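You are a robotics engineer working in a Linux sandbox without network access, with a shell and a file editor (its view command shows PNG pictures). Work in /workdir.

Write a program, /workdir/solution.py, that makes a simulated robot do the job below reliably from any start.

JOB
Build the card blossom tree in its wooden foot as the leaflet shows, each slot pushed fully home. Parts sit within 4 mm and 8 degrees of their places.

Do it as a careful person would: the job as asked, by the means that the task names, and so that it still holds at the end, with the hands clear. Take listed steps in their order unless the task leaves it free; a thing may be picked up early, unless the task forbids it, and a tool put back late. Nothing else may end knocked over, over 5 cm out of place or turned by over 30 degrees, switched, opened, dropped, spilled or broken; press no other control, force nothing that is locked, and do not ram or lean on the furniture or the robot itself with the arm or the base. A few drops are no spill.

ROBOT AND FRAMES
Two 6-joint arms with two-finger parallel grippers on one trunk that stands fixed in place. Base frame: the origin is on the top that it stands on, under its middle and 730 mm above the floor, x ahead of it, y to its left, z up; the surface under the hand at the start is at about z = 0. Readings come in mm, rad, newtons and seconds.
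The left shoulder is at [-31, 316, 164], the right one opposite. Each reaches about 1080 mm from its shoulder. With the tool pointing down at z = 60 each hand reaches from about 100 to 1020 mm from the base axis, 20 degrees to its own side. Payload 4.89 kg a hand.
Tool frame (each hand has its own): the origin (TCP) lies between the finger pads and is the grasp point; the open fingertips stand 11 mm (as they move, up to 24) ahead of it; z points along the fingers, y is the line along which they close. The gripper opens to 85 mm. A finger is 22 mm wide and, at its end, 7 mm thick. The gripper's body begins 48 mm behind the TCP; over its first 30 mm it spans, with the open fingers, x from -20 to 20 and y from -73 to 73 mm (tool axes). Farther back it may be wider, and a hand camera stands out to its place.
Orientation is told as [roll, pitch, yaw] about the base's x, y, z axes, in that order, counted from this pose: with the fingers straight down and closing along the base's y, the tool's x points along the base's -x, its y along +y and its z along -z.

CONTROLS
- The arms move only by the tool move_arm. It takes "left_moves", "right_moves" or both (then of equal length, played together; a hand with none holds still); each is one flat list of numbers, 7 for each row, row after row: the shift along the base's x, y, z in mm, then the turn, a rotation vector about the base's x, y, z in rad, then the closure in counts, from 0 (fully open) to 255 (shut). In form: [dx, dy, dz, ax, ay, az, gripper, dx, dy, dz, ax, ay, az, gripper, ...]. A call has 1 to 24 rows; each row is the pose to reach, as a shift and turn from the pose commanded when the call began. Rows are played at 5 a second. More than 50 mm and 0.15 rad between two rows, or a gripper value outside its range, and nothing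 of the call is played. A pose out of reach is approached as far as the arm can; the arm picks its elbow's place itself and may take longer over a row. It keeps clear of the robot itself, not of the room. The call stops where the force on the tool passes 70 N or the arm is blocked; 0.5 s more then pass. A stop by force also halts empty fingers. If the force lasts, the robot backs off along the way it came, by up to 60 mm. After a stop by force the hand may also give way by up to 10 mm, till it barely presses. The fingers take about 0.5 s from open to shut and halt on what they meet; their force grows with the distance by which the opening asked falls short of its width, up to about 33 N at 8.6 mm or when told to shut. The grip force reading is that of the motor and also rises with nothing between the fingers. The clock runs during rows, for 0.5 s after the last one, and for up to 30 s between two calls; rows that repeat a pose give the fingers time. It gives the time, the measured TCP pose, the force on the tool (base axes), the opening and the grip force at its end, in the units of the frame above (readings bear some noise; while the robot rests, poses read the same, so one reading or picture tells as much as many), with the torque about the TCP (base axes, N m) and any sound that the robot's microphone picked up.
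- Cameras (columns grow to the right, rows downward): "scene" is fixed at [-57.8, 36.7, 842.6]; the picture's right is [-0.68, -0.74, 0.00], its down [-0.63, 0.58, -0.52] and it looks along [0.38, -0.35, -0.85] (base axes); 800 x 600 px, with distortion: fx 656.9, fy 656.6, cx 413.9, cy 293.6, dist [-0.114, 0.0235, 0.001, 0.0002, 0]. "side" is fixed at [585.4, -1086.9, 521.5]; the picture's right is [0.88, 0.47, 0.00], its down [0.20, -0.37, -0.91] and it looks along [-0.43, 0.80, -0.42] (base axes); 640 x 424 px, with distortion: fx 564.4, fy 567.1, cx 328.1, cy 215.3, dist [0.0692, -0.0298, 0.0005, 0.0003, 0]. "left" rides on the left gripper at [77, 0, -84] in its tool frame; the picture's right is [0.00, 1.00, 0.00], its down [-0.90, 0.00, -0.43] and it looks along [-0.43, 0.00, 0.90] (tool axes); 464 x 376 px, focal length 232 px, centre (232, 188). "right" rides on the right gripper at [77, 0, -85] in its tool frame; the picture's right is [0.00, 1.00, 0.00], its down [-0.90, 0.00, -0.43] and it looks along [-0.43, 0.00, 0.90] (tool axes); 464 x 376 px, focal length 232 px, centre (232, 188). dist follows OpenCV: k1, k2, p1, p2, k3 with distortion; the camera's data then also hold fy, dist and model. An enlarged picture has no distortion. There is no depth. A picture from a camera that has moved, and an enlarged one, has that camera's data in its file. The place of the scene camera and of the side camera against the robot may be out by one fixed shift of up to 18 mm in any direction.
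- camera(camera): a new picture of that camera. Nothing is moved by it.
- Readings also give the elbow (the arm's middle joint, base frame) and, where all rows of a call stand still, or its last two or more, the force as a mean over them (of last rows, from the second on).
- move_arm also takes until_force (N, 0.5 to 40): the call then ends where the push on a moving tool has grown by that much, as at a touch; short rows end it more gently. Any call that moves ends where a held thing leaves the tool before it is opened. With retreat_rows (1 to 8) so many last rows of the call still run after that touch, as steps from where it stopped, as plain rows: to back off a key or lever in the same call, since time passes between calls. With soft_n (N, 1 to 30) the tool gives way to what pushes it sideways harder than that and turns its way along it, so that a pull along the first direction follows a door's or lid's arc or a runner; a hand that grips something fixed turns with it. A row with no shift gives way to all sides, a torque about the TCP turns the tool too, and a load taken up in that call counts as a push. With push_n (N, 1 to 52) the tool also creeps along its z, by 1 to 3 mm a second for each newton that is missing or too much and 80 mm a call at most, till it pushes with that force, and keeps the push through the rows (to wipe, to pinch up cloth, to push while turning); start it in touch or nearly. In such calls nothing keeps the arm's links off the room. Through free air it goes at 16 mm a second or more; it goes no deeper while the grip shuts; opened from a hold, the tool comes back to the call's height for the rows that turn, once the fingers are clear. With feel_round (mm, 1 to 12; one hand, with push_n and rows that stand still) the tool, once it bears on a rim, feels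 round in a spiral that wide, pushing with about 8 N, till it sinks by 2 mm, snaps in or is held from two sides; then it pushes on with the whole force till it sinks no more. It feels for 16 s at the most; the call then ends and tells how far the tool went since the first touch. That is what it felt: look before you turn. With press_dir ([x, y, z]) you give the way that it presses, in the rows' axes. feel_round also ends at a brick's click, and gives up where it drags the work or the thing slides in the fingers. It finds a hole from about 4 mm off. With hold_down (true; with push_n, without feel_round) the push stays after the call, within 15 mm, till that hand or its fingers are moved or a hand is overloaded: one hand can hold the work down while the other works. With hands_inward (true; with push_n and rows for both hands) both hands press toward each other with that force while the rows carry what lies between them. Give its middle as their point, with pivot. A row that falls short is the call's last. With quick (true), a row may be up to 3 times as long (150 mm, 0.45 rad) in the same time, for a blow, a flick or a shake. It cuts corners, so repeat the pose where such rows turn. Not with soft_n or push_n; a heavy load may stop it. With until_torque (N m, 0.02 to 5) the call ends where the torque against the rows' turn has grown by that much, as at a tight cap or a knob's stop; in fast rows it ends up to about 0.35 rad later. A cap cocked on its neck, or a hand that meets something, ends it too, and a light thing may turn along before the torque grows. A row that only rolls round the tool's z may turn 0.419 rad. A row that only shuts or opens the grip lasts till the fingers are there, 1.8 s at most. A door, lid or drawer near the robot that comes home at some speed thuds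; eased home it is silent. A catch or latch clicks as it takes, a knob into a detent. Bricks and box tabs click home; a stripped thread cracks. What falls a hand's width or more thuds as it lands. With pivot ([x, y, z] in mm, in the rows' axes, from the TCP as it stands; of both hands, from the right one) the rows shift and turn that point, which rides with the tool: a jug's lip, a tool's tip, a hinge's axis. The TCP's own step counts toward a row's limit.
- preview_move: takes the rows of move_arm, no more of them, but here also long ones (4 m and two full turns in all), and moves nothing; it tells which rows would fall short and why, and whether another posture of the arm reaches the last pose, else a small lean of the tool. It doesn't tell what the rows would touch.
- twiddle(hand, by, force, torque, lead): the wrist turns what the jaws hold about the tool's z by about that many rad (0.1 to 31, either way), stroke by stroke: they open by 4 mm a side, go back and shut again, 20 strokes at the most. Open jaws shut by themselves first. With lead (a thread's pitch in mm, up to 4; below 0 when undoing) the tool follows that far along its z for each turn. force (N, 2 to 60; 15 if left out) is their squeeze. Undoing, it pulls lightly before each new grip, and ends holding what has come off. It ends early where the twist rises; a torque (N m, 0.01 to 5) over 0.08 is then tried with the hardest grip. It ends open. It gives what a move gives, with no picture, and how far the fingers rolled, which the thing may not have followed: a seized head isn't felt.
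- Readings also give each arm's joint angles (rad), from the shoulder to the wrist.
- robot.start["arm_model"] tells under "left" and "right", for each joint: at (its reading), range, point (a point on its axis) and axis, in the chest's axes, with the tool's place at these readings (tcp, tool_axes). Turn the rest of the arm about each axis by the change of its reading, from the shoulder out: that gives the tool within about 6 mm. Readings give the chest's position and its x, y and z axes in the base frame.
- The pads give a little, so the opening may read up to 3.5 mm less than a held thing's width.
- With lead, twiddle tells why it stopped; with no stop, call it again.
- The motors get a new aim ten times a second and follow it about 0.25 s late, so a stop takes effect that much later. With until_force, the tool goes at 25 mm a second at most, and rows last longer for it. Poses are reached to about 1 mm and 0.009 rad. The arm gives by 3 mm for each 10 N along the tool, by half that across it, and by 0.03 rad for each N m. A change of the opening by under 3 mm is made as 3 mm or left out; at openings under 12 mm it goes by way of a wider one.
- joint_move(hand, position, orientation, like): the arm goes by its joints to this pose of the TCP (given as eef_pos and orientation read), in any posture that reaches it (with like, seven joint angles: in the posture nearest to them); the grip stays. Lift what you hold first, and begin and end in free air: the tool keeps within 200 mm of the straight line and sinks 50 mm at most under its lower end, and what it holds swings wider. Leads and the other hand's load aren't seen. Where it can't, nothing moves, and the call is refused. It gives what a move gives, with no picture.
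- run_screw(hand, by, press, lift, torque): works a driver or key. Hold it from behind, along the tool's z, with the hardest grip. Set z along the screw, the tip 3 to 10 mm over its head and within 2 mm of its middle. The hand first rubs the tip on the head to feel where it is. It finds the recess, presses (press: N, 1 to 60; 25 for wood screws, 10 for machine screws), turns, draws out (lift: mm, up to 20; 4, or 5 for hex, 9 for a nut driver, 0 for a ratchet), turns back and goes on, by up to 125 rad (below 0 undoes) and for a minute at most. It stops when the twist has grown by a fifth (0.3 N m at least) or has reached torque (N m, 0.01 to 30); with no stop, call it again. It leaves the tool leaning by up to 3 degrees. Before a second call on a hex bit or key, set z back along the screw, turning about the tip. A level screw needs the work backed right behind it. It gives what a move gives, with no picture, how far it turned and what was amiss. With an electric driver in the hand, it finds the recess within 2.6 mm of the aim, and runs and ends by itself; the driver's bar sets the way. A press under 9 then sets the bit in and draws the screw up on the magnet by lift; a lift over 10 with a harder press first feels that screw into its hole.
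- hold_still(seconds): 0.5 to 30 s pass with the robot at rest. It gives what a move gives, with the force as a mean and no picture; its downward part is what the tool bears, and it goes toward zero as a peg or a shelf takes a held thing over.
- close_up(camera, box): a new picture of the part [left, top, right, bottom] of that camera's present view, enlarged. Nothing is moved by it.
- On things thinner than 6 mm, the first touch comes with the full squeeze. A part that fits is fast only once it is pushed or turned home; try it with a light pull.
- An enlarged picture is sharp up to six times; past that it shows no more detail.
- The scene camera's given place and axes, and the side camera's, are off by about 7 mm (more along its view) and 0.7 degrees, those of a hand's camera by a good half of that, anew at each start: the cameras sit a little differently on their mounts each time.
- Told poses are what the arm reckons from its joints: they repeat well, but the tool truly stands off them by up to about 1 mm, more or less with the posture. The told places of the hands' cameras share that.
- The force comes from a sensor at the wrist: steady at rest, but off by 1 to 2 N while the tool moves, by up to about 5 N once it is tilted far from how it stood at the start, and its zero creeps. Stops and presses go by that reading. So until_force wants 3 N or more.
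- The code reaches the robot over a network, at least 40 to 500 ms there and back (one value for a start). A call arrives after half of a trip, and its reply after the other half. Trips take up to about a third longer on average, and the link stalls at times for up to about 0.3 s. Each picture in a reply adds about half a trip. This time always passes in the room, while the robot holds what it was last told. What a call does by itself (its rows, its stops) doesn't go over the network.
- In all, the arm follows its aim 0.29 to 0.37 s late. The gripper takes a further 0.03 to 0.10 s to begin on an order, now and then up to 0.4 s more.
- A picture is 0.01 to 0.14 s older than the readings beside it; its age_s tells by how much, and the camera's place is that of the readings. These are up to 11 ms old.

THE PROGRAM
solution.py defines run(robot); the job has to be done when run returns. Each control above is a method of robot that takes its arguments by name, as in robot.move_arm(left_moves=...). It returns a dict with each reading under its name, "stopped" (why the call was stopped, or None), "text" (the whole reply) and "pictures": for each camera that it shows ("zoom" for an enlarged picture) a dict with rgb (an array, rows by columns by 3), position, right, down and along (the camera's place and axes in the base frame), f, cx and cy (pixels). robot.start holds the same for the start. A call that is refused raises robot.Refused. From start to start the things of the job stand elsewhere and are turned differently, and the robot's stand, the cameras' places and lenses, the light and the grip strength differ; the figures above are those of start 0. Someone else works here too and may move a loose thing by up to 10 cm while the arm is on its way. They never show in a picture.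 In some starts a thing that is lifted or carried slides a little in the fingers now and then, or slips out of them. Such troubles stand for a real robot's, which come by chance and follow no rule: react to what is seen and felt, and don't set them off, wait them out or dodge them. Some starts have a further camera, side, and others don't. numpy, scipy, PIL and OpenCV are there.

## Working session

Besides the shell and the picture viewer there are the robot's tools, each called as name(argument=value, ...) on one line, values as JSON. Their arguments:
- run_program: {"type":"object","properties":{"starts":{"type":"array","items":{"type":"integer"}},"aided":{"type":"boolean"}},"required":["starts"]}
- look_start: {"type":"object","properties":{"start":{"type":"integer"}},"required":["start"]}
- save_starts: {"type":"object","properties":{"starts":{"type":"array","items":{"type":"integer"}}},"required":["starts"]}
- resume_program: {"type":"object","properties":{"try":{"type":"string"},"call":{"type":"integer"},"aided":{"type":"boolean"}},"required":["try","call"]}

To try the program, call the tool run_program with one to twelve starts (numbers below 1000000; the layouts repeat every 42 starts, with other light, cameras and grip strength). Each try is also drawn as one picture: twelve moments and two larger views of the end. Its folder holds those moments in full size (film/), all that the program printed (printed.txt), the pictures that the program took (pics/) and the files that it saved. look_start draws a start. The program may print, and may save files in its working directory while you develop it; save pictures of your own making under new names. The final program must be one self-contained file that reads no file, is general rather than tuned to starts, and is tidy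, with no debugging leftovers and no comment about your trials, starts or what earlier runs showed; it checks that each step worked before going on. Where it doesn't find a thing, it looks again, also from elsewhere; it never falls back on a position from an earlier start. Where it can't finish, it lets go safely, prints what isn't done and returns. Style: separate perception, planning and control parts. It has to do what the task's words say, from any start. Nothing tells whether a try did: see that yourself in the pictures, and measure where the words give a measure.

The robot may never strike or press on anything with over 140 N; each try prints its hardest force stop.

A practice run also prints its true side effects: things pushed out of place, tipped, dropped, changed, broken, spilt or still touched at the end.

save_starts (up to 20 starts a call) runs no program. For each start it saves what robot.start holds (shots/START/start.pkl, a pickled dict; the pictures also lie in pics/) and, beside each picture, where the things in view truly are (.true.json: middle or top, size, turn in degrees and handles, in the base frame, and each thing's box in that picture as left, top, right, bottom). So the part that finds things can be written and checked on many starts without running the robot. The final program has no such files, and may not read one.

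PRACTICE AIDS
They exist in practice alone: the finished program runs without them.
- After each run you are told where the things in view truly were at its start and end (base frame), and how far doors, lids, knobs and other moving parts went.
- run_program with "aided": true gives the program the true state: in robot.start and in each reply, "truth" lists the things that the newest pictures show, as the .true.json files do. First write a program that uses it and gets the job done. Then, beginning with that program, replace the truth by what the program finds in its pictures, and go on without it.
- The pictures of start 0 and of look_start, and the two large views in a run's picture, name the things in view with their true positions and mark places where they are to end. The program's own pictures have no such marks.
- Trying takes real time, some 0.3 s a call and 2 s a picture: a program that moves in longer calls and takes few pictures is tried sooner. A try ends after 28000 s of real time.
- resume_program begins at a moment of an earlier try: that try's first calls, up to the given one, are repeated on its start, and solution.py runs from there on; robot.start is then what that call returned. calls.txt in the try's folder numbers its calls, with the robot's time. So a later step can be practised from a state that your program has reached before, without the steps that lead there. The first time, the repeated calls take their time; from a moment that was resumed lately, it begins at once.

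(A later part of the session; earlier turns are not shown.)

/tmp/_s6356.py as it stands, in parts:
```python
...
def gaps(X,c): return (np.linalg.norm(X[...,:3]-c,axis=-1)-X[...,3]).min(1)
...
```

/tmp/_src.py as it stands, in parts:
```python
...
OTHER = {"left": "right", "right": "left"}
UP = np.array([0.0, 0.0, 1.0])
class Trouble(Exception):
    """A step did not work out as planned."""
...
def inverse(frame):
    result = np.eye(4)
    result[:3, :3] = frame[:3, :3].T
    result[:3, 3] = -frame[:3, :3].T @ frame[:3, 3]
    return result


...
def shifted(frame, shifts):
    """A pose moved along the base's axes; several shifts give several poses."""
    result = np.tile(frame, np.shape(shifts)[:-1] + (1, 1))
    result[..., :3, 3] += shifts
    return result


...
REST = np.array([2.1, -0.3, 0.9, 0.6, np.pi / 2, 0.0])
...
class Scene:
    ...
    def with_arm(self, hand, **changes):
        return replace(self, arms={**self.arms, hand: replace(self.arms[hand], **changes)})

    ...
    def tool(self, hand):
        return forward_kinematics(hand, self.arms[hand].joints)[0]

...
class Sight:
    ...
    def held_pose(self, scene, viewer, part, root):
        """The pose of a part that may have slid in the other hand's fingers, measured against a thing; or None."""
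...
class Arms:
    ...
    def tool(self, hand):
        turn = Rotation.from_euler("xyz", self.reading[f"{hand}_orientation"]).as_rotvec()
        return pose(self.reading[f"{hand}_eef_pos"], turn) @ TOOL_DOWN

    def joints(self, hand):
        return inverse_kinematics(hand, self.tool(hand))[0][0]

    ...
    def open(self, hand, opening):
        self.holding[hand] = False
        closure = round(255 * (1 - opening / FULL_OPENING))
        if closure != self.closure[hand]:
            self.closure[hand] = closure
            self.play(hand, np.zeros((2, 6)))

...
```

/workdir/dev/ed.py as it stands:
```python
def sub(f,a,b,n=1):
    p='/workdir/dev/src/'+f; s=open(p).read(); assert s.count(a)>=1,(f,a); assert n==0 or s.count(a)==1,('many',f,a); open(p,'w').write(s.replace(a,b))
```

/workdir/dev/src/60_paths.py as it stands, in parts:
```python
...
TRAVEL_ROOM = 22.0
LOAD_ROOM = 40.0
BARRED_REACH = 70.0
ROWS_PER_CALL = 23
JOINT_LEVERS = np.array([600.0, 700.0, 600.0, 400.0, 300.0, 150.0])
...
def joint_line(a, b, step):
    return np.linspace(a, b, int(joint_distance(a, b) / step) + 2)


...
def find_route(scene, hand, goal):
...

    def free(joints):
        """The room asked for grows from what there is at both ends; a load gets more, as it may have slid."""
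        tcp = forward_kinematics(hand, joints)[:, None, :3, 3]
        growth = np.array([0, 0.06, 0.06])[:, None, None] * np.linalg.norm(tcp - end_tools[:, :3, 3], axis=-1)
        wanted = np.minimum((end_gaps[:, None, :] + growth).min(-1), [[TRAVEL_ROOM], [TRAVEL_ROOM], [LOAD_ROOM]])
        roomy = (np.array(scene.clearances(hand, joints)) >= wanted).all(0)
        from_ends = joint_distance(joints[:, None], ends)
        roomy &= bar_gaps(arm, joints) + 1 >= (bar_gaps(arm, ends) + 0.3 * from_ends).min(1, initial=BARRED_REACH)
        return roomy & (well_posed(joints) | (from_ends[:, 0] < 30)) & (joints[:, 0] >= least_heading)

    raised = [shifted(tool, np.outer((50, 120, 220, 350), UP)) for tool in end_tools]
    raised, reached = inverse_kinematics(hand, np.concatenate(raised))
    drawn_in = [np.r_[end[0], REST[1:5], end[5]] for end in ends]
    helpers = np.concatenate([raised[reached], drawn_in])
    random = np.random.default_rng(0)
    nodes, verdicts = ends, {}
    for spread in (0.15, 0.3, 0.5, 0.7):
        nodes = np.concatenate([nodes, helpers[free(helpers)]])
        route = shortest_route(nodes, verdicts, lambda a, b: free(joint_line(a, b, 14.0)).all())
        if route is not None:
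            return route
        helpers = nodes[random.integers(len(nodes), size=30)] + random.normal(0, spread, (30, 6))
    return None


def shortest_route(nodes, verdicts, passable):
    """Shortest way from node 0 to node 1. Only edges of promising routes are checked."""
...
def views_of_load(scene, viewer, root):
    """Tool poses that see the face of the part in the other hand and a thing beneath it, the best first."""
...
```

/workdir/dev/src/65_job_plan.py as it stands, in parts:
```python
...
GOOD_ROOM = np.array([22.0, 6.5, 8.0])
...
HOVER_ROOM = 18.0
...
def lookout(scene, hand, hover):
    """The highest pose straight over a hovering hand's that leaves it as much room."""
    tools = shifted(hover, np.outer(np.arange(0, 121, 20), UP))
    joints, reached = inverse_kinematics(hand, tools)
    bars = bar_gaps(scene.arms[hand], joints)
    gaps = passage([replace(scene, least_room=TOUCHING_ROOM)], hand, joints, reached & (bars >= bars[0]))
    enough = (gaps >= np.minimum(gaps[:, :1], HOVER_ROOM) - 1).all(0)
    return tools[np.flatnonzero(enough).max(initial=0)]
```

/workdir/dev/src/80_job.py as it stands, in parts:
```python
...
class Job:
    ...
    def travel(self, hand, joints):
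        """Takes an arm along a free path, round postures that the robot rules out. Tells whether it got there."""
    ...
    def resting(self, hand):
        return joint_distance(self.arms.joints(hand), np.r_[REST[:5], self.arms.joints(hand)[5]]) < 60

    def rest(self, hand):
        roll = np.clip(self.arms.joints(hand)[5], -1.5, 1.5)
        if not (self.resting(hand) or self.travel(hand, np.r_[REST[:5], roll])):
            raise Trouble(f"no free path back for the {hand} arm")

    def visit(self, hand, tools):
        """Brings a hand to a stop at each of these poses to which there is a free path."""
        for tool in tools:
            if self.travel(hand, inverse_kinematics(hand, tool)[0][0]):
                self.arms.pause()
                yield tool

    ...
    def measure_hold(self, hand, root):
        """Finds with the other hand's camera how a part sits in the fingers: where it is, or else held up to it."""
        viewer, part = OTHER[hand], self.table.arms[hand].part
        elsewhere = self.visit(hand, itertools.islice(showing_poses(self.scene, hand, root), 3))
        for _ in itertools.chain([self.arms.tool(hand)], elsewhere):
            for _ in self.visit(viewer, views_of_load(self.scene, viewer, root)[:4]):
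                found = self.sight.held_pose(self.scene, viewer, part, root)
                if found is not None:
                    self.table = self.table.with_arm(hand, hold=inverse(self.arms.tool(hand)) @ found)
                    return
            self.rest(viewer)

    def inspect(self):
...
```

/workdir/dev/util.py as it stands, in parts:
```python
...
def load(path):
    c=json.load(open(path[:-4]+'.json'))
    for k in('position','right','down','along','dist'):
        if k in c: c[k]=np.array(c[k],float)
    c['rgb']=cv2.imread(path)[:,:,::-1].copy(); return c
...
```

```bash
cd /workdir; cat dev/src/50_edges.py dev/src/55_sight.py
```

```text
# ======================================================================================
# Perception: matching the edges of known shapes to pictures
# ======================================================================================

COLOUR_AXES = np.array([[1 / 3, 1 / 3, 1 / 3], [1.0, -1.0, 0.0], [0.4, 0.4, -0.8]], np.float32).T
DIRECTIONS = 8
FIRM = 1e-4
CAMERA_SLACK = np.array([0.4, 0.4, 0.4, 0.0015, 0.0015, 0.0015])
MOUNT_ERROR = np.array([4.0, 4.0, 4.0, 0.008, 0.008, 0.008])
ON_TABLE = np.array([30.0, 30.0, FIRM, FIRM, FIRM, 0.3])
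CARD_PLAY = np.array([0.5, 0.3, 0.1, 0.015, 0.002, 0.007])
DISC_PLAY = np.array([0.5, 0.5, 0.2, 0.02, 0.005, 0.01])
EDGE_NOISE = 1.2
SEARCH_STEP = np.array([12.0, 12.0, 0.13])


class Picture:
    """A picture from a hand's camera, with the robot as it stood then."""

    def __init__(self, data, hand, scene):
        self.hand = hand
        self.told = np.eye(4)
        self.told[:3] = np.c_[data["right"], data["down"], data["along"], data["position"]]
        self.focal, self.centre = data["f"], np.array([data["cx"], data["cy"]]) - 0.5
        self.colours = cv2.GaussianBlur(np.log(data["rgb"].astype(np.float32) + 12) @ COLOUR_AXES, (0, 0), 0.7)
        self.size = np.array(self.colours.shape[1::-1])
        self.slopes = [cv2.Sobel(self.colours, -1, *order, scale=1 / 8) for order in ((1, 0), (0, 1))]
        self.grain = np.median(np.linalg.norm(np.dstack(self.slopes), axis=-1))
        self.robot = np.concatenate([MAST_SPHERES] + [scene.arm_spheres(arm, shell_only=True) for arm in HANDS])

    def project(self, camera, points, tangents):
        """Pixels of edge points, the edges' directions there in pixels per mm, and the points' depths."""
        local, along = apply(inverse(camera), points), tangents @ camera[:3, :3]
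        depth = np.maximum(local[..., 2:], 1.0)
        flat = local[..., :2] / depth
        return flat * self.focal + self.centre, (along[..., :2] - flat * along[..., 2:]) * self.focal / depth, depth

    def contains(self, pixels, border=3):
        return ((pixels > border) & (pixels < self.size - 1 - border)).all(-1)

    def unhidden(self, camera, things, name, points):
        """Which points of a thing neither the robot nor any thing hides."""
        eye = camera[:3, 3]
        clear = self.contains(self.project(camera, points, points)[0]) & ~spheres_hide(self.robot, eye, points)
        for other, thing in things.items():
            into = inverse(thing.pose)
            margin = -0.7 if other in (name, things[name].on) else 0.3
            clear[clear] = ~thing.shape.hides(apply(into, eye), apply(into, points[clear]), margin)
        return clear

    def visible_edges(self, camera, things, name):
        """Which edge points of a thing should show."""
        thing = things[name]
        edges = thing.shape.edges
        facing = (edges.faces * unit(apply(inverse(thing.pose), camera[:3, 3]) - edges.points)[:, None]).sum(-1)
        shown = (facing.max(1) > 0.04) & (edges.creases | (facing.min(1) <= 0.04))
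        shown[shown] = self.unhidden(camera, things, name, apply(thing.pose, edges.points[shown]))
        return shown

    def edge_offsets(self, pixels, normals, spreads):
        """How far along its normal each expected edge is found, and how sure that is (0 to 1)."""
        reach = int(min(2.5 * spreads.max(), 30)) + 2
        steps = np.arange(-reach, reach + 1)
        tangents = normals @ np.array([[0, 1], [-1, 0]])
        lines = pixels[:, None] + steps[:, None] * normals[:, None]
        taps = [(lines + shift * tangents[:, None]).astype(np.float32) for shift in (-1.5, 0, 1.5)]
        slopes = np.stack([sum(cv2.remap(slope, tap, None, cv2.INTER_LINEAR) for tap in taps) / 3
                           for slope in self.slopes], axis=-1)
        across, along = (np.linalg.norm((slopes * way[:, None, None]).sum(-1), axis=-1) for way in (normals, tangents))
        before, middle, behind = across[:, :-2], across[:, 1:-1], across[:, 2:]
        peaks = (middle > before) & (middle >= behind) & (middle > 1.5 * along[:, 1:-1])
        offsets = steps[1:-1] + peaks * 0.5 * (behind - before) / np.maximum(2 * middle - before - behind, 1e-9)
        strengths = peaks * middle ** 4 / (middle ** 4 + (2 * self.grain) ** 4)
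        masses = strengths * np.exp(-0.5 * (offsets / spreads[:, None]) ** 2)
        total = masses.sum(1)
        return (masses * offsets).sum(1) / np.maximum(total, 1e-9), total / (total + 0.25)

    def directed_edges(self):
        """For each of several directions, a map of the edges that run that way."""
        x, y = self.slopes
        doubled = cv2.GaussianBlur(np.dstack([(y * y - x * x).sum(-1), -2 * (x * y).sum(-1)]), (0, 0), 1.0)
        power = np.linalg.norm(doubled, axis=-1)
        angles = 2 * np.pi * np.arange(DIRECTIONS) / DIRECTIONS
        aligned = np.maximum(unit(doubled) @ np.array([np.cos(angles), np.sin(angles)], np.float32), 0) ** 2
        return aligned * (power / (power + (3 * self.grain) ** 2))[..., None]

    def votes(self, camera, points, tangents, tolerance):
        """For each set of edge points (n, m, 3): how well edges agree within a tolerance in mm, and the share in view."""
        radius = round(tolerance * self.focal / max(abs(camera[2, 3]), 150))
        near = cv2.dilate(self.directed_edges, cv2.getStructuringElement(cv2.MORPH_ELLIPSE, (2 * radius + 1,) * 2))
        near -= near.mean(-1, keepdims=True)
        pixels, runs, _ = self.project(camera, points, tangents)
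        columns, rows = np.moveaxis(np.clip(pixels + 0.5, 0, self.size - 1).astype(int), -1, 0)
        directions = np.round(np.arctan2(runs[..., 1], runs[..., 0]) * DIRECTIONS / np.pi).astype(int) % DIRECTIONS
        inside = self.contains(pixels)
        return np.array([(near[rows, columns, directions] * inside).mean(-1), inside.mean(-1)])


def spheres_hide(spheres, eye, points):
    """Which points these spheres hide, apart from those around the eye itself."""
    spheres = spheres[np.linalg.norm(spheres[:, :3] - eye, axis=1) > spheres[:, 3] + 15]
    rays, centres = points - eye, spheres[:, :3] - eye
    lengths = np.linalg.norm(rays, axis=1, keepdims=True)
    ahead = rays / lengths @ centres.T
    nearest = np.clip(ahead, 0, lengths)
    return ((centres ** 2).sum(1) - 2 * nearest * ahead + nearest ** 2 < spheres[:, 3] ** 2).any(1)


def twist_of(frame):
    return np.r_[frame[:3, 3], Rotation.from_matrix(frame[:3, :3]).as_rotvec()]


def twist_rows(frame, points, pulls):
    """How edge offsets change as a frame shifts along its own axes and turns about them."""
    pulls = pulls @ frame[:3, :3]
    return np.c_[pulls, np.cross(apply(inverse(frame), points), pulls)]


def play_of(thing):
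    """How far a thing may stand off its due pose, along and about its own axes."""
    return ON_TABLE if thing.on is None else DISC_PLAY if thing.kind == "disc" else CARD_PLAY


class Fit:
    """Adjusts the poses of things, and the mount of the camera, until their edges lie on those in pictures.

    play tells for each thing to be adjusted how far it may stand off its due pose. Afterwards,
    support tells for each of them the share of its edges that were found, and shown how many
    edge points should have been visible.
    """

    def __init__(self, things, play, pictures, mount, mount_play=np.full(6, FIRM)):
        self.things, self.play, self.pictures = dict(things), play, pictures
        self.first_poses = {name: things[name].pose for name in play}
        self.first_mount = self.mount = mount
        self.mount_play = mount_play
        self.slack = [np.eye(4)] * len(pictures)
        self.support, self.shown = {}, {}

    def camera(self, index):
        return self.pictures[index].told @ self.mount @ self.slack[index]

    def run(self, spreads):
        """Fits from coarse to fine; each spread tells in mm how far off an edge is expected."""
        for spread in spreads:
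            shown = [{name: picture.visible_edges(self.camera(index), self.things, name) for name in self.play}
                     for index, picture in enumerate(self.pictures)]
            for _ in range(3):
                self.improve(shown, spread)
        return self

    def score(self, names):
        """The share of these things' edges that were found; it counts for less where few are in view."""
        return sum(self.support[name] * self.shown[name] for name in names) / (sum(map(self.shown.get, names)) + 20)

    def carriers(self, name):
        """A thing and those beneath it, as far as they are being adjusted."""
        return [name] + self.carriers(self.things[name].on) if name in self.play else []

    def deviations(self):
        """How far each thing, each picture's camera and the mount stand off their due poses, and how far they may."""
        offsets = []
        for name in self.play:
            thing = self.things[name]
            due = self.things[thing.on].pose @ thing.seat if thing.on in self.things else self.first_poses[name]
            offsets.append(inverse(due) @ thing.pose)
        offsets += self.slack + [inverse(self.first_mount) @ self.mount]
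        allowed = [*self.play.values()] + [CAMERA_SLACK] * len(self.slack) + [self.mount_play]
        return np.concatenate([twist_of(offset) for offset in offsets]), np.concatenate(allowed)

    def measure(self, index, shown, spread):
        """For the edge points in a picture: their things, their offsets, their weights and the rows of the fit."""
        picture, camera, names = self.pictures[index], self.camera(index), list(self.play)
        owners = np.repeat(np.arange(len(names)), [shown[name].sum() for name in names])
        things = [(self.things[name].pose, self.things[name].shape.edges, shown[name]) for name in names]
        points = np.concatenate([apply(frame, edges.points[chosen]) for frame, edges, chosen in things])
        tangents = np.concatenate([edges.tangents[chosen] @ frame[:3, :3].T for frame, edges, chosen in things])
        pixels, runs, depth = picture.project(camera, points, tangents)
        normals, scales = unit(runs[:, ::-1] * (1, -1)), picture.focal / depth
        offsets, sureness = picture.edge_offsets(pixels, normals, np.maximum(spread * scales[:, 0], 0.8))
        pulls = scales * np.c_[normals, -(normals * (pixels - picture.centre)).sum(1) / picture.focal] @ camera[:3, :3].T
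        rows = np.zeros((len(points), len(names) + len(self.pictures) + 1, 6))
        rows[:, -1] = rows[:, len(names) + index] = -twist_rows(camera, points, pulls)
        for number, name in enumerate(names):
            own = owners == number
            for carrier in self.carriers(name):
                rows[own, names.index(carrier)] = twist_rows(self.things[carrier].pose, points[own], pulls[own])
        return owners, offsets, sureness, np.minimum(np.linalg.norm(runs, axis=1), 1), rows.reshape(len(points), -1)

    def improve(self, shown, spread):
        """One step of weighted least squares."""
        deviations, allowed = self.deviations()
        matrix, vector = np.diag(allowed ** -2.0), -deviations / allowed ** 2
        found, expected = np.zeros((2, len(self.play)))
        for index, chosen in enumerate(shown):
            if any(mask.any() for mask in chosen.values()):
                owners, offsets, sureness, lengths, rows = self.measure(index, chosen, spread)
                weighted = rows.T * (sureness * lengths / EDGE_NOISE ** 2)
                matrix, vector = matrix + weighted @ rows, vector + weighted @ offsets
                found += np.bincount(owners, sureness * lengths, len(found))
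                expected += np.bincount(owners, lengths, len(found))
        self.support, self.shown = dict(zip(self.play, found / (expected + 1))), dict(zip(self.play, expected))
        twists = allowed * np.linalg.solve(matrix * np.outer(allowed, allowed), vector * allowed)
        changes = [pose(twist[:3], twist[3:]) for twist in twists.reshape(-1, 6)]
        for name, change in zip(self.play, changes):
            self.things = moved_things(self.things, name, self.things[name].pose @ change)
        self.slack = [slack @ change for slack, change in zip(self.slack, changes[len(self.play):])]
        self.mount = self.mount @ changes[-1]


def telling_edges(things, names):
    """Edge points of these things that show from above, and their directions, shuffled, in the first one's frame."""
    points, tangents = [], []
    for name in names:
        edges, frame = things[name].shape.edges, inverse(things[names[0]].pose) @ things[name].pose
        placed = apply(frame, edges.points)
        chosen = edges.creases & (placed[:, 2] > 2 * things[names[0]].shape.half[2] - 1)
        chosen |= (name == "leaflet") & (edges.faces[..., 0].min(1) < -0.5)
        points.append(placed[chosen][::1 if name == names[0] else 3])
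        tangents.append((edges.tangents[chosen] @ frame[:3, :3].T)[::1 if name == names[0] else 3])
    points, tangents = np.concatenate(points), np.concatenate(tangents)
    order = np.random.default_rng(0).permutation(len(points))
    return points[order], tangents[order]


def grid_of_places(low, high):
    """Places (x, y, yaw) between two bounds."""
    return np.stack(np.meshgrid(*map(np.arange, low, high, SEARCH_STEP)), axis=-1).reshape(-1, 3)


def likely_places(views, edges, places):
    """The three best places on and between those of a grid for a thing with these edges.

    A view is a picture and the pose of its camera.
    """
    step = SEARCH_STEP
    neighbours = np.array(list(itertools.product((-1, 0, 1), repeat=3)))
    for level in range(4):
        used = [column[:120 if level else 60] for column in edges]
        scores = np.concatenate([place_scores(views, used, batch, 0.6 * step[0] + 1.5)
                                 for batch in np.array_split(places, len(places) // 12000 + 1)])
        best = distinct(places[np.argsort(-scores)], 1.2 * step if level < 3 else (25, 25, 0.4), 300 >> level)
        step = step / 2
        places = (best[:, None] + neighbours * step).reshape(-1, 3)
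    return best[:3]


def place_scores(views, edges, places, tolerance):
    turns = np.swapaxes(Rotation.from_euler("z", places[:, 2:]).as_matrix(), 1, 2)
    points = edges[0] @ turns + (places * (1, 1, 0))[:, None]
    votes, in_view = sum(picture.votes(camera, points, edges[1] @ turns, tolerance) for picture, camera in views)
    return votes / (in_view + 0.7)


def distinct(places, spacing, count):
    """The first places of a list that do not lie within a spacing of an earlier one."""
    kept = []
    places = places[:40 * count]
    while len(places) and len(kept) < count:
        kept.append(places[0])
        places = places[(np.abs(places - places[0]) > spacing).any(1)]
    return np.array(kept)


# ======================================================================================
# Perception: finding the things
# ======================================================================================

TABLE_AREA = ((-20, -760), (520, 330))
LEAFLET_AREA = ((420, -520, -0.45), (680, 100, 0.45))
NEARBY = np.array([130.0, 130.0, 0.8])
FROM_AFAR, FROM_NEAR = (6, 4, 2.5, 1.5, 0.8, 0.4), (2.5, 1.5, 0.8, 0.4)
SURE_SCORE, FOUND_SCORE, LEAST_SCORE = 0.5, 0.42, 0.3
UPPER_MIDDLE = np.array([77, 0, 387, 251])
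IN_FINGERS = np.array([10.0, 0.3, 10.0, 0.003, 0.2, 0.003])
IN_SEAT = np.array([1.0, 1.0, 4.0, 0.04, 0.04, 0.02])
PLACE_TOLERANCE, TURN_TOLERANCE = 4.0, np.radians(8)
FACE_ON = pose(turn=(np.pi / 2, 0, 0))


def unpacked_kit():
    """All things with the parts that they hold at first, far off the table until they are found."""
    away = pose((-5000, 0, 0))
    things = {root: Thing(root, away, seat=away) for root in ROOTS}
    for index, card in enumerate(CARDS):
        things[card] = Thing(card, away @ stand_seat(index), "stand", seat=stand_seat(index))
    for rack, count in RACKS.items():
        for index in range(count):
            seat = rack_seat(rack, index)
            things[f"disc {index + 1} of {rack}"] = Thing("disc", away @ seat, rack, seat=seat)
    return things


def vacant(things, root, places):
    """Those places at which no other thing stands."""
    centres = np.c_[places[:, :2], np.full(len(places), 15.0)]
    gaps = [SHAPES[other].distance(apply(inverse(things[other].pose), centres)) for other in ROOTS if other != root]
    return places[np.min(gaps, axis=0) > 25]


def tint(fit, name):
    """How red and how yellow a card or disc looks in the pictures of a fit."""
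    thing, samples = fit.things[name], [np.zeros((1, 3))]
    for index, picture in enumerate(fit.pictures):
        camera = fit.camera(index)
        facing = unit(apply(inverse(thing.pose), camera[:3, 3]))[1]
        points = apply(thing.pose, thing.shape.face() + (0, np.sign(facing) * CARD_THICKNESS / 2, 0))
        points = points[picture.unhidden(camera, fit.things, name, points) & (abs(facing) > 0.2)]
        columns, rows = np.round(picture.project(camera, points, points)[0]).astype(int).T
        samples.append(picture.colours[rows, columns])
    return np.median(np.concatenate(samples), axis=0)[1:]


def coloured(fit):
    """The things of a fit, with the discs sorted into the colours that the tips take."""
    tints = {name: tint(fit, name) for name, thing in fit.things.items() if thing.kind == "disc"}
    yellow = max(tints, key=lambda name: tints[name][1] - 0.4 * tints[name][0])
    order = sorted(set(tints) - {yellow}, key=lambda name: -tints[name][0]) + [yellow]
    return {**fit.things, **{name: replace(fit.things[name], colour=tip.colour) for name, tip in zip(order, TIPS)}}


class Sight:
    """Takes pictures with the hands' cameras, and tells from them where things are."""

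    def __init__(self, robot):
        self.robot = robot
        self.mounts = {hand: np.eye(4) for hand in HANDS}
        self.calibrated = set()

    def picture(self, scene, hand, box=None):
        if box is None:
            return Picture(self.robot.camera(camera=hand)["pictures"][hand], hand, scene)
        return Picture(self.robot.close_up(camera=hand, box=box.tolist())["pictures"]["zoom"], hand, scene)

    def picture_of(self, scene, hand, names):
        """A picture that is enlarged to these things."""
        points = np.concatenate([apply(scene.pose_of(name), scene.things[name].shape.edges.points) for name in names])
        local = apply(inverse(scene.tool(hand) @ CAMERA_MOUNT), points)
        shares = local[:, :2] / np.maximum(local[:, 2:], 30) * CAMERA_FOCAL / CAMERA_SIZE + 0.5
        low, high = np.clip(shares.min(0) - 0.04, 0, 1), np.clip(shares.max(0) + 0.04, 0, 1)
        half = max((high - low).max() / 2, 0.1)
        middle = np.clip((low + high) / 2, half, 1 - half)
        box = np.r_[(middle - half) * CAMERA_SIZE, (middle + half) * CAMERA_SIZE]
        return self.picture(scene, hand, box if half < 0.47 else None)

    def fit(self, things, names, pictures, spreads):
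        hand = pictures[0].hand
        play = {name: play_of(things[name]) for name in names}
        mount_play = np.full(6, FIRM) if hand in self.calibrated else MOUNT_ERROR
        return Fit(things, play, pictures, self.mounts[hand], mount_play).run(spreads)

    def search(self, scene, root, pictures, low, high):
        """The best fit of a thing and its parts between two bounds (x, y, yaw)."""
        things, group = scene.posed_things(), scene.group(root)
        views = [(picture, picture.told @ self.mounts[picture.hand]) for picture in pictures]
        places = likely_places(views, telling_edges(things, group), vacant(things, root, grid_of_places(low, high)))
        fits = [self.fit(moved_things(things, root, level_pose(*place)), group, pictures, FROM_AFAR[:-1])
                for place in places]
        return max(fits, key=lambda fit: fit.score(group))

    def find_anywhere(self, scene, root, pictures):
        """The scene with a thing found anywhere on the table, or None."""
        period = np.pi / 2 if root == "foot" else np.pi
        first_yaw = yaw_of(scene.things[root].pose) - period / 2
        bounds = LEAFLET_AREA if root == "leaflet" else np.c_[TABLE_AREA, (first_yaw, first_yaw + period)]
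        fit, group = self.search(scene, root, pictures, *bounds), scene.group(root)
        if fit.score(group) < FOUND_SCORE:
            return None
        green_is_short = root == "stand" and not scene.known and tint(fit, "tall")[0] > tint(fit, "short")[0]
        return scene.found_at(root, fit.things[root].pose @ level_pose(0, 0, np.pi * green_is_short))

    def calibrate(self, scene, hand, pictures):
        """Finds how a camera sits on its hand, and with that the exact places and the colours of the things."""
        fit = self.fit(scene.posed_things(), [name for name in scene.things if name != "leaflet"], pictures, FROM_AFAR)
        self.mounts[hand] = fit.mount
        self.calibrated.add(hand)
        plain = any(thing.kind == "disc" and thing.colour is None for thing in scene.things.values())
        return replace(scene, things=coloured(fit) if plain else fit.things)

    def glance(self, scene, hand):
        """The scene with those things found anew that a wide picture shows to have left their places."""
        pictures = [self.picture(scene, hand)]
        for root in ROOTS:
            group, frame = scene.group(root), scene.things[root].pose
            fit = self.fit(scene.posed_things(), group, pictures, FROM_NEAR[:-1])
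            if fit.shown[root] > 60 and fit.score(group) < SURE_SCORE:
                middle = np.r_[frame[:2, 3], yaw_of(frame)]
                other = self.search(scene, root, pictures, middle - NEARBY, middle + NEARBY)
                if other.score(group) > max(fit.score(group) + 0.1, FOUND_SCORE):
                    scene = scene.found_at(root, other.things[root].pose)
        return scene

    def look(self, scene, hand, root):
        """A fit of a thing and its parts to an enlarged picture.

        A card that is seen edge-on also matches one thickness aside, so other leans are tried as well.
        """
        group = scene.group(root)
        pictures = [self.picture_of(scene, hand, group)]
        best = self.fit(scene.posed_things(), group, pictures, FROM_NEAR)
        for card, lean in itertools.product([card for card in CARDS if card in group], (0.02, -0.02)):
            leaning = moved_things(best.things, card, best.things[card].pose @ pose(turn=(lean, 0, 0)))
            best = max(best, self.fit(leaning, group, pictures, FROM_NEAR[1:]), key=lambda fit: fit.score(group))
        return best

    def held_pose(self, scene, viewer, part, root):
        """The pose of a part that may have slid in the other hand's fingers, measured against a thing; or None."""
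        things, group = scene.posed_things(), scene.group(root)
        pictures = [self.picture_of(scene, viewer, group + [part]), self.picture_of(scene, viewer, [part])]
        steady = {name: 0.3 * play_of(things[name]) if name != root else np.full(6, FIRM) for name in group}
        mount = Fit(things, steady, pictures[:1], self.mounts[viewer], 0.4 * MOUNT_ERROR).run(FROM_NEAR).mount
        edges = things[part].shape.edges
        plane = things[part].pose @ pose(things[part].shape.centre) @ FACE_ON
        into = inverse(plane) @ things[part].pose
        order = np.random.default_rng(0).permutation(np.flatnonzero(edges.creases))
        outline = apply(into, edges.points[order]), edges.tangents[order] @ into[:3, :3].T
        views = [(pictures[0], inverse(plane) @ pictures[0].told @ mount)]
        places = likely_places(views, outline, grid_of_places((-36, -36, -0.52), (37, 37, 0.53)))
        fits = []
        for x, y, turn in [(0, 0, 0)] + [(x, y, turn + more) for x, y, turn in places for more in (0, -0.25, 0.25)]:
            slid = {**things, part: replace(things[part], pose=plane @ level_pose(x, y, turn) @ into)}
            fits.append(Fit(slid, {part: IN_FINGERS}, pictures, mount).run(FROM_NEAR))
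        best = max(fits, key=lambda fit: fit.score([part]))
        return best.things[part].pose if best.score([part]) > LEAST_SCORE else None

    def badly_seated(self, scene, pictures):
        """The parts of the tree that these pictures show off their seats, or not at all."""
        parts = [name for name in scene.group("foot") if name != "foot"]
        play = {"foot": ON_TABLE, **dict.fromkeys(parts, IN_SEAT)}
        fit = Fit(scene.posed_things(), play, pictures, self.mounts[pictures[0].hand]).run(FROM_AFAR[1:])

        def sits_well(name):
            thing = fit.things[name]
            distance, angle = gap(thing.pose, fit.things[thing.on].pose @ thing.seat)
            return fit.support[name] > LEAST_SCORE and distance < PLACE_TOLERANCE and angle < TURN_TOLERANCE

        return [name for name in parts if not sits_well(name)]
```

```bash
cd /workdir; cat dev/x_log.py dev/ed.py dev/build.sh py; cat dev/common.py; ls; ls runs 2>/dev/null | tail -5; python3 -c "
import json,glob
f=sorted(glob.glob('shots/1/pics/*scene*.true.json'))[0]
d=json.load(open(f))
print(str(d)[:1500])"
```

```text
# ---------------- development logging ----------------
import pickle, time, sys, traceback
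LOG=[]; MOVES=[]; SUM=[]; JOB=[]
def callers(n=6):
    f=sys._getframe(2); names=[]
    while f and len(names)<n:
        if not f.f_code.co_name.startswith(('<','x_')): names.append(f.f_code.co_name)
        f=f.f_back
    return names
def dump_scene(scene):
    return dict(things={n:(t.kind,t.pose,t.on,t.colour,t.seat) for n,t in scene.things.items()},arms={h:(a.joints,a.opening,a.part,a.hold) for h,a in scene.arms.items()})
class Spy:
    def __init__(s,robot): s.r=robot; s.start=robot.start; s.Refused=robot.Refused; s.last=robot.start; s.n=0
    def __getattr__(s,k):
        def x_call(**kw):
            s.n+=1; s.last=r=getattr(s.r,k)(**kw)
            if k in('move_arm','hold_still'):
                MOVES.append(dict(n=s.n,kind=k,kw={a:(np.round(b[-7:],2).tolist(),len(b)//7) if a.endswith('moves') else b for a,b in kw.items()},by=callers(),
                    r={a:b for a,b in r.items() if a not in('pictures','text')},text=[l for l in r.get('text','').split('\n') if not l.startswith(('left','right','chest','clock'))]))
            return r
        return x_call
_picture=Sight.picture
def x_picture(self,scene,hand,box=None):
    p=_picture(self,scene,hand,box)
    LOG.append(dict(n=self.robot.n,hand=hand,by=callers(),truth=self.robot.last.get('truth'),mount=self.mounts[hand],**dump_scene(scene))); return p
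Sight.picture=x_picture
_look=Sight.look
def x_look(self,scene,hand,root):
    f=_look(self,scene,hand,root); LOG[-1].update(root=root,score=f.score(scene.group(root)),support=f.support,shown=f.shown,fit={n:f.things[n].pose for n in f.play}); return f
Sight.look=x_look
_held=Sight.held_pose
def x_held(self,scene,viewer,part,root):
    p=_held(self,scene,viewer,part,root); print('  held',part,None if p is None else (twist_of(inverse(scene.pose_of(part))@p)*[1,1,1,57,57,57]).round(1)); return p
Sight.held_pose=x_held
_push=Arms.push_down
def x_push(self,hand,home,force):
    n=self.robot.n; _push(self,hand,home,force); SUM.append(f"{hand[0]}{self.height(hand)-home:.1f}"+'*'*((self.robot.n-n-2)//2))
Arms.push_down=x_push
_bad=Sight.badly_seated
def x_bad(self,scene,pictures):
    r=_bad(self,scene,pictures); SUM.append(f'[{len(pictures)} views {r}]'); return r
Sight.badly_seated=x_bad
_perform=Job.perform
def x_perform(self,step):
    try: _perform(self,step)
    except Trouble: print(f"  at call {self.arms.robot.n} {type(step).__name__} {step.hand} {step.part}"); raise
    if isinstance(step,Drag): SUM.append('drag:'+self.table.root(step.part))
    if isinstance(step,Place) and SUM[-1][0]!='[': SUM[-1]+=f"/{LOG[-1].get('support',{}).get(step.part,9):.1f}"
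Job.perform=x_perform
_init=Job.__init__
def x_init(self,robot): _init(self,robot); JOB.append(self)
Job.__init__=x_init
_run=run
def run(robot):
    t=time.time(); spy=Spy(robot)
    try: _run(spy)
    except Exception: print(traceback.format_exc()[-900:])
    finally:
        pickle.dump(LOG,open('log.pkl','wb')); pickle.dump(MOVES,open('moves.pkl','wb'))
        print(*SUM); print('min score',round(min([e['score'] for e in LOG if 'score' in e] or [0]),2),'calls',spy.n,'real',round(time.time()-t),'clock',JOB[0].arms.reading['clock'])
def sub(f,a,b,n=1):
    p='/workdir/dev/src/'+f; s=open(p).read(); assert s.count(a)>=1,(f,a); assert n==0 or s.count(a)==1,('many',f,a); open(p,'w').write(s.replace(a,b))
#!/bin/sh
# usage: build.sh [extra files appended]
cd /workdir/dev; cat src/[1-9]*.py "$@" > /workdir/solution.py
import sys,pickle,glob,json,os,time
def load_src(pat='[1-9]*.py'):
    g={}
    src=''.join(open(f).read() for f in sorted(glob.glob('/workdir/dev/src/'+pat)))
    open('/tmp/_src.py','w').write(src)
    import importlib.util
    spec=importlib.util.spec_from_file_location('S','/tmp/_src.py'); m=importlib.util.module_from_spec(spec); sys.modules['S']=m; spec.loader.exec_module(m); return m
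def truth(s):
    th={}
    for f in glob.glob(f'/workdir/shots/{s}/pics/*.true.json'):
        for t in json.load(open(f))['things']:
            th[(t['name'],tuple(t['centre']))]=t
    return list(th.values())
LAYOUTS=[s for s in range(42) if s!=36]
def true_scene(S,s):
    np=S.np
    th=truth(s); d=pickle.load(open(f'/workdir/shots/{s}/start.pkl','rb'))
    g=lambda n:[t for t in th if t['name']==n]
    P=lambda t,dy=0:S.level_pose(t['centre'][0],t['centre'][1],np.radians(t['yaw']+dy))
    T={}
    T['foot']=S.Thing('foot',P(g('tree foot')[0]))
    a,b=g('short trunk card')[0],g('tall trunk card')[0]
    c=(np.array(a['centre'])+b['centre'])/2; st=S.level_pose(c[0],c[1],np.radians(a['yaw']))
    T['stand']=S.Thing('stand',st); T['short']=S.Thing('short',st@S.stand_seat(0),'stand'); T['tall']=S.Thing('tall',st@S.stand_seat(1),'stand')
    ds=g('blossom disc'); ds.sort(key=lambda t:0)
    groups=[]
    for t in ds:
        for gr in groups:
            if any(np.linalg.norm(np.array(t['centre'])-u['centre'])<45 for u in gr): gr.append(t);break
        else: groups.append([t])
    while len(groups)>2:
        for i,j in S.itertools.combinations(range(len(groups)),2):
            if any(np.linalg.norm(np.array(t['centre'])-u['centre'])<45 for u in groups[i] for t in groups[j]): groups[i]+=groups.pop(j);break
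    for gr in groups:
        r='rack%d'%len(gr); c=np.mean([t['centre'] for t in gr],0); rp=S.level_pose(c[0],c[1],np.radians(gr[0]['yaw']))
        T[r]=S.Thing(r,rp)
        for i in range(len(gr)): T[f'{r}.{i}']=S.Thing('disc',rp@S.rack_seat(r,i),r,{5:['pink','white','white','pink','yellow'],4:['white','pink','pink','white']}[len(gr)][i])
    L=[t for t in g('leaflet') if t['centre'][1]<200] or [{'centre':[560,-300],'yaw':-90}]
    T['leaflet']=S.Thing('leaflet',P(L[0],90))
    for n in S.ROOTS: T[n]=S.replace(T[n],seat=T[n].pose)
    for i,c in enumerate(S.CARDS): T[c]=S.replace(T[c],seat=S.stand_seat(i))
    for r in S.RACKS:
        for i in range(S.RACKS[r]): T[f'{r}.{i}']=S.replace(T[f'{r}.{i}'],seat=S.rack_seat(r,i))
    return S.Scene(T,{h:S.ArmState(np.delete(d['arm_model'][h]['at'],2)) for h in S.HANDS}),d
def log_scene(S,e):
    return S.Scene({n:S.Thing(*t) for n,t in e['things'].items()},{h:S.ArmState(*a) for h,a in e['arms'].items()})
dev
pics
runs
shots
solution.py
start0
summ.py
summ2.py
031_start46
031_start48
031_start49
031_start52
031_start61
{'time_s': 0.0, 'things': [{'name': 'tree foot', 'centre': [304.0, -311.0, 16.0], 'size': [120.0, 120.0, 32.0], 'yaw': 22.0, 'tilt': 0, 'foot_top_z': [0.0, 32.0], 'box': [394, 236, 481, 329]}, {'name': 'short trunk card', 'centre': [201.0, -545.0, 93.0], 'size': [236.0, 3.0, 165.0], 'yaw': -87.0, 'tilt': 1, 'foot_top_z': [10.0, 175.0], 'box': [611, 153, 676, 224]}, {'name': 'tall trunk card', 'centre': [271.0, -540.0, 113.0], 'size': [236.0, 3.0, 205.0], 'yaw': -87.0, 'tilt': 1, 'foot_top_z': [10.0, 215.0]}, {'name': 'blossom disc', 'centre': [241.0, -84.0, 35.0], 'size': [50.0, 3.0, 50.0], 'yaw': -100.0, 'tilt': 0, 'foot_top_z': [10.0, 60.0], 'box': [323, 360, 360, 387]}, {'name': 'blossom disc', 'centre': [279.0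, -91.0, 35.0], 'size': [50.0, 3.0, 50.0], 'yaw': -100.0, 'tilt': 0, 'foot_top_z': [10.0, 60.0], 'box': [312, 339, 349, 365]}, {'name': 'blossom disc', 'centre': [316.0, -98.0, 35.0], 'size': [50.0, 3.0, 50.0], 'yaw': -100.0, 'tilt': 0, 'foot_top_z': [10.0, 60.0], 'box': [303, 319, 339, 345]}, {'name': 'blossom disc', 'centre': [353.0, -105.0, 35.0], 'size': [50.0, 3.0, 50.0], 'yaw': -100.0, 'tilt': 0, 'foot_top_z': [10.0, 60.0], 'box': [294, 300, 328, 325]}, {'name': 'blossom disc', 'centre': [391.0, -112.0, 35.0], 'size': [50.0, 3.0, 50.0], 'yaw': -100.0, 'tilt': 0, 'foot_top_z': [10.0, 60.0], 'box': [284, 282, 319, 307]}, {'name': 'blossom disc', 'centre': [178.0, 36.0, 35.0], 'size': [50.0, 3.0, 50.0], 'yaw': -77.0, 'tilt': 0, 'foot_top_z': [10.0, 60.0], 'box': [cat: py: No such file or directory
```

```bash
cd /workdir; cat dev/mock.py
```

```text
"""Kinematic stand-in for the robot with perfect sight: checks routes, row limits and clearances."""
from common import *
import numpy as np, types
class Refused(Exception): pass
class Mock:
    Refused=Refused
    def __init__(m,S,s,change=None):
        m.S=S; m.sc,m.d=true_scene(S,s); m.T={h:m.sc.tool(h) for h in S.HANDS}; m.w={h:85. for h in S.HANDS}; m.clock=0; m.calls=0; m.pics=0; m.job=None; m.worst=np.full(3,99.); m.where=['']*3
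        if change: m.sc=change(m.sc)
        m.start=m.read()
    def read(m,stopped=None):
        S=m.S; r={'stopped':stopped,'clock':m.clock,'text':''}
        for h in S.HANDS:
            r[h+'_eef_pos']=m.T[h][:3,3].tolist(); r[h+'_orientation']=S.Rotation.from_matrix((m.T[h]@S.TOOL_DOWN)[:3,:3]).as_euler('xyz').tolist(); r[h+'_width']=m.w[h]; r[h+'_contact_force']=[0,0,0]
        return r
    def preview_move(m,**k): m.calls+=1; m.clock+=.3; return {'text':'every row is in reach'}
    def hold_still(m,seconds): m.clock+=seconds+.5; m.calls+=1; return m.read()
    def move_arm(m,left_moves=None,right_moves=None,until_force=None):
        S=m.S; h='left' if left_moves else 'right'; rows=np.reshape(left_moves or right_moves,(-1,7)); m.calls+=1
        d=np.diff(np.r_[np.zeros((1,7)),rows],axis=0)
        if len(rows)>24 or np.linalg.norm(d[:,:3],axis=1).max()>50 or np.linalg.norm(d[:,3:6],axis=1).max()>0.15: raise Refused(f'row limit {np.linalg.norm(d[:,:3],axis=1).max()} {np.linalg.norm(d[:,3:6],axis=1).max()}')
        T0=m.T[h]; Ts=[]
        for r in rows:
            T=S.pose(T0[:3,3]+r[:3],r[3:6]); T[:3,:3]=T[:3,:3]@T0[:3,:3]; Ts.append(T)
        q,ok=S.inverse_kinematics(h,Ts)
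        by=[f.f_code.co_name for f,_ in __import__('traceback').walk_stack(None)][:6]
        if not ok.all() and m.calls>4: print('   ill-posed rows',h,q[~ok][0].round(2),by)
        if 'travel' in by:
            sc=m.job.scene
            if not sc.known: sc=S.replace(m.sc,arms=sc.arms)
            g=np.array(sc.clearances(h,q)).min(1)
            for i in range(3):
                if g[i]<m.worst[i]: m.worst[i]=g[i]; m.where[i]=h[0]+str(m.calls)
        m.T[h]=Ts[-1]; m.w[h]=max(85*(1-rows[-1,6]/255),2.5); m.clock+=len(rows)*0.2+0.7
        return m.read()
def perfect(S,m):
    class Sight:
        def __init__(s,r): s.calibrated=set()
        def picture(s,*a): m.pics+=1
        picture_of=picture
        def find_anywhere(s,scene,root,p): return scene.found_at(root,m.sc.things[root].pose) if not scene.known else scene
        def calibrate(s,scene,hand,p):
            s.calibrated.add(hand); print('calib',hand[0],len(p)); T=dict(scene.things)
            for r in S.RACKS:
                for i in range(S.RACKS[r]): n=f'disc {i+1} of {r}'; T[n]=S.replace(T[n],colour=m.sc.things[f'{r}.{i}'].colour)
            return S.replace(scene,things=T)
        def glance(s,scene,hand): m.pics+=1; return scene
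        def look(s,scene,hand,root): m.pics+=1; return types.SimpleNamespace(score=lambda g:0.7,things=scene.things,support=dict.fromkeys(scene.things,0.7))
        def held_pose(s,scene,v,part,root): return scene.pose_of(part)
        def badly_seated(s,scene,p): print('calib i',len(p)); return []
    S.Sight=Sight
    if not hasattr(S,'_init'): S._init=S.Job.__init__
    def init(self,r): S._init(self,r); m.job=self
    S.Job.__init__=init
def go(S,s,change=None,tag=''):
    import io,contextlib,traceback
    m=Mock(S,s,change); perfect(S,m); t=time.time(); o=io.StringIO()
    with contextlib.redirect_stdout(o):
        try: S.run(m)
        except Exception as e: print('EXC',traceback.format_exc()[-500:])
    L=o.getvalue().strip().split('\n')
    print(s,tag,'calls',m.calls,'clock',round(m.clock),'real',round(time.time()-t),m.worst.round(),*[l[6:].replace(' ','') for l in L if l.startswith('calib')],[l[-110:] for l in L if not l.startswith('calib') and 'is built' not in l][:4] or '',flush=True)
if __name__=='__main__':
    S=load_src()
    for s in map(int,sys.argv[1:]): go(S,s)
```

```bash
cd /workdir/dev; cat py; python3 - <<'E'
from ed import sub
sub('65_job_plan.py','''    """The highest pose straight over a hovering hand's that leaves it as much room."""
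    tools = shifted(hover, np.outer(np.arange(0, 121, 20), UP))''','''    """The highest pose straight over a hovering hand's that leaves it as much room, and a free way there."""
    tools = shifted(hover, np.outer(np.arange(0, 121, 10), UP))''')
sub('65_job_plan.py','''    enough = (gaps >= np.minimum(gaps[:, :1], HOVER_ROOM) - 1).all(0)
    return tools[np.flatnonzero(enough).max(initial=0)]''','''    first = gaps[:, :1]
    passable = np.logical_and.accumulate(((gaps >= np.minimum(first, GOOD_ROOM[:, None]) - 1) | (first < 0)).all(0))
    enough = passable & (gaps >= np.minimum(first, HOVER_ROOM) - 1).all(0)
    return tools[np.flatnonzero(enough).max(initial=0)]''')
sub('60_paths.py','''LOAD_ROOM = 40.0
''','''LOAD_ROOM = 40.0
ROUTE_ROOM = np.array([[TRAVEL_ROOM], [TRAVEL_ROOM], [LOAD_ROOM]])
''')
sub('60_paths.py','''    def free(joints):
''','''    def free(joints, room):
''')
sub('60_paths.py','''.min(-1), [[TRAVEL_ROOM], [TRAVEL_ROOM], [LOAD_ROOM]])''','''.min(-1), room)''')
sub('60_paths.py','''    for spread in (0.15, 0.3, 0.5, 0.7):
        nodes = np.concatenate([nodes, helpers[free(helpers)]])
        route = shortest_route(nodes, verdicts, lambda a, b: free(joint_line(a, b, 14.0)).all())
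        if route is not None:
            return route
''','''    for spread, share in ((0.15, 1.0), (0.3, 1.0), (0.5, 0.7), (0.7, 0.45)):
        nodes = np.concatenate([nodes, helpers[free(helpers, share * ROUTE_ROOM)]])
        route = shortest_route(nodes, verdicts, lambda a, b: free(joint_line(a, b, 14.0), share * ROUTE_ROOM).all())
        if route is not None:
            return route
        verdicts = {edge: True for edge, verdict in verdicts.items() if verdict}
''')
sub('80_job.py','''    def rest(self, hand):
        roll = np.clip(self.arms.joints(hand)[5], -1.5, 1.5)
        if not (self.resting(hand) or self.travel(hand, np.r_[REST[:5], roll])):
            raise Trouble(f"no free path back for the {hand} arm")
''','''    def rest(self, hand):
        """Takes an arm back out of the way; the other one goes first if it bars the path."""
        def withdrawn(arm):
            roll = np.clip(self.arms.joints(arm)[5], -1.5, 1.5)
            return self.resting(arm) or self.travel(arm, np.r_[REST[:5], roll])

        if not (withdrawn(hand) or (withdrawn(OTHER[hand]) and withdrawn(hand))):
            raise Trouble(f"no free path back for the {hand} arm")
''')
sub('80_job.py','''            for _ in self.visit(viewer, views_of_load(self.scene, viewer, root)[:4]):
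                found = self.sight.held_pose(self.scene, viewer, part, root)
                if found is not None:
                    self.table = self.table.with_arm(hand, hold=inverse(self.arms.tool(hand)) @ found)
                    return
            self.rest(viewer)
''','''            found = None
            for _ in self.visit(viewer, views_of_load(self.scene, viewer, root)[:4]):
                found = self.sight.held_pose(self.scene, viewer, part, root)
                if found is not None:
                    self.table = self.table.with_arm(hand, hold=inverse(self.arms.tool(hand)) @ found)
                    break
            self.rest(viewer)
            if found is not None:
                return
''')
E
export OMP_NUM_THREADS=1 OPENBLAS_NUM_THREADS=1
./py <<'E'
import numpy as np,time
run='031_start157'
L=log(run)
for e in L:
    if 'score' in e and 150<e['n']<260: print(e['n'],e['hand'],e['root'],round(e['score'],2),e['by'][:5])
import glob
allsc=[]
for r in sorted(glob.glob('/workdir/runs/03[01]_*')):
    r=r.split('/')[-1]
    try: allsc+=[(round(e['score'],2),r,e['n'],e['root']) for e in log(r) if 'score' in e]
    except Exception as x: print(r,x)
allsc.sort(); print(len(allsc),allsc[:25]); print(np.percentile([a[0] for a in allsc],[2,5,10,25,50,75]))
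E
```

```text
#!/bin/bash
# runs stdin python with v2 preloaded
cd /workdir/dev; export OMP_NUM_THREADS=1 OPENBLAS_NUM_THREADS=1
(echo "import sys; sys.path.insert(0,'/workdir/dev'); from v2 import *"; cat) > /tmp/_s$$.py; python /tmp/_s$$.py "$@"
152 right foot 0.63 ['picture_of', 'look', 'look', 'approach', 'place']
162 right foot 0.65 ['picture_of', 'look', 'look', 'place', 'perform']
169 right foot 0.67 ['picture_of', 'look', 'look', 'approach', 'take_hold']
188 right foot 0.63 ['picture_of', 'look', 'look', 'drag', 'perform']
201 left foot 0.46 ['picture_of', 'look', 'look', 'approach', 'place']
203 left foot 0.46 ['picture_of', 'look', 'look', 'approach', 'place']
215 left foot 0.7 ['picture_of', 'look', 'look', 'place', 'perform']
723 [(np.float64(0.38), '030_start157', 398, 'foot'), (np.float64(0.43), '031_start128', 185, 'foot'), (np.float64(0.44), '031_start128', 183, 'foot'), (np.float64(0.46), '031_start157', 201, 'foot'), (np.float64(0.46), '031_start157', 203, 'foot'), (np.float64(0.47), '030_start157', 360, 'foot'), (np.float64(0.55), '030_start65', 104, 'foot'), (np.float64(0.55), '031_start46', 169, 'foot'), (np.float64(0.56), '031_start128', 201, 'foot'), (np.float64(0.57), '031_start166', 112, 'foot'), (np.float64(0.58), '030_start166', 133, 'foot'), (np.float64(0.58), '030_start65', 116, 'foot'), (np.float64(0.58), '031_start128', 117, 'stand'), (np.float64(0.58), '031_start46', 144, 'foot'), (np.float64(0.59), '030_start161', 149, 'foot'), (np.float64(0.59), '031_start49', 113, 'foot'), (np.float64(0.6), '030_start47', 104, 'foot'), (np.float64(0.6), '031_start166', 122, 'foot'), (np.float64(0.61), '031_start52', 115, 'foot'), (np.float64(0.62), '030_start128', 142, 'foot'), (np.float64(0.62), '030_start157', 158, 'foot'), (np.float64(0.62), '030_start157',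 717, 'rack4'), (np.float64(0.62), '030_start157', 732, 'rack4'), (np.float64(0.62), '030_start161', 205, 'foot'), (np.float64(0.62), '030_start166', 141, 'foot')]
[0.59 0.63 0.65 0.67 0.68 0.7 ]
```

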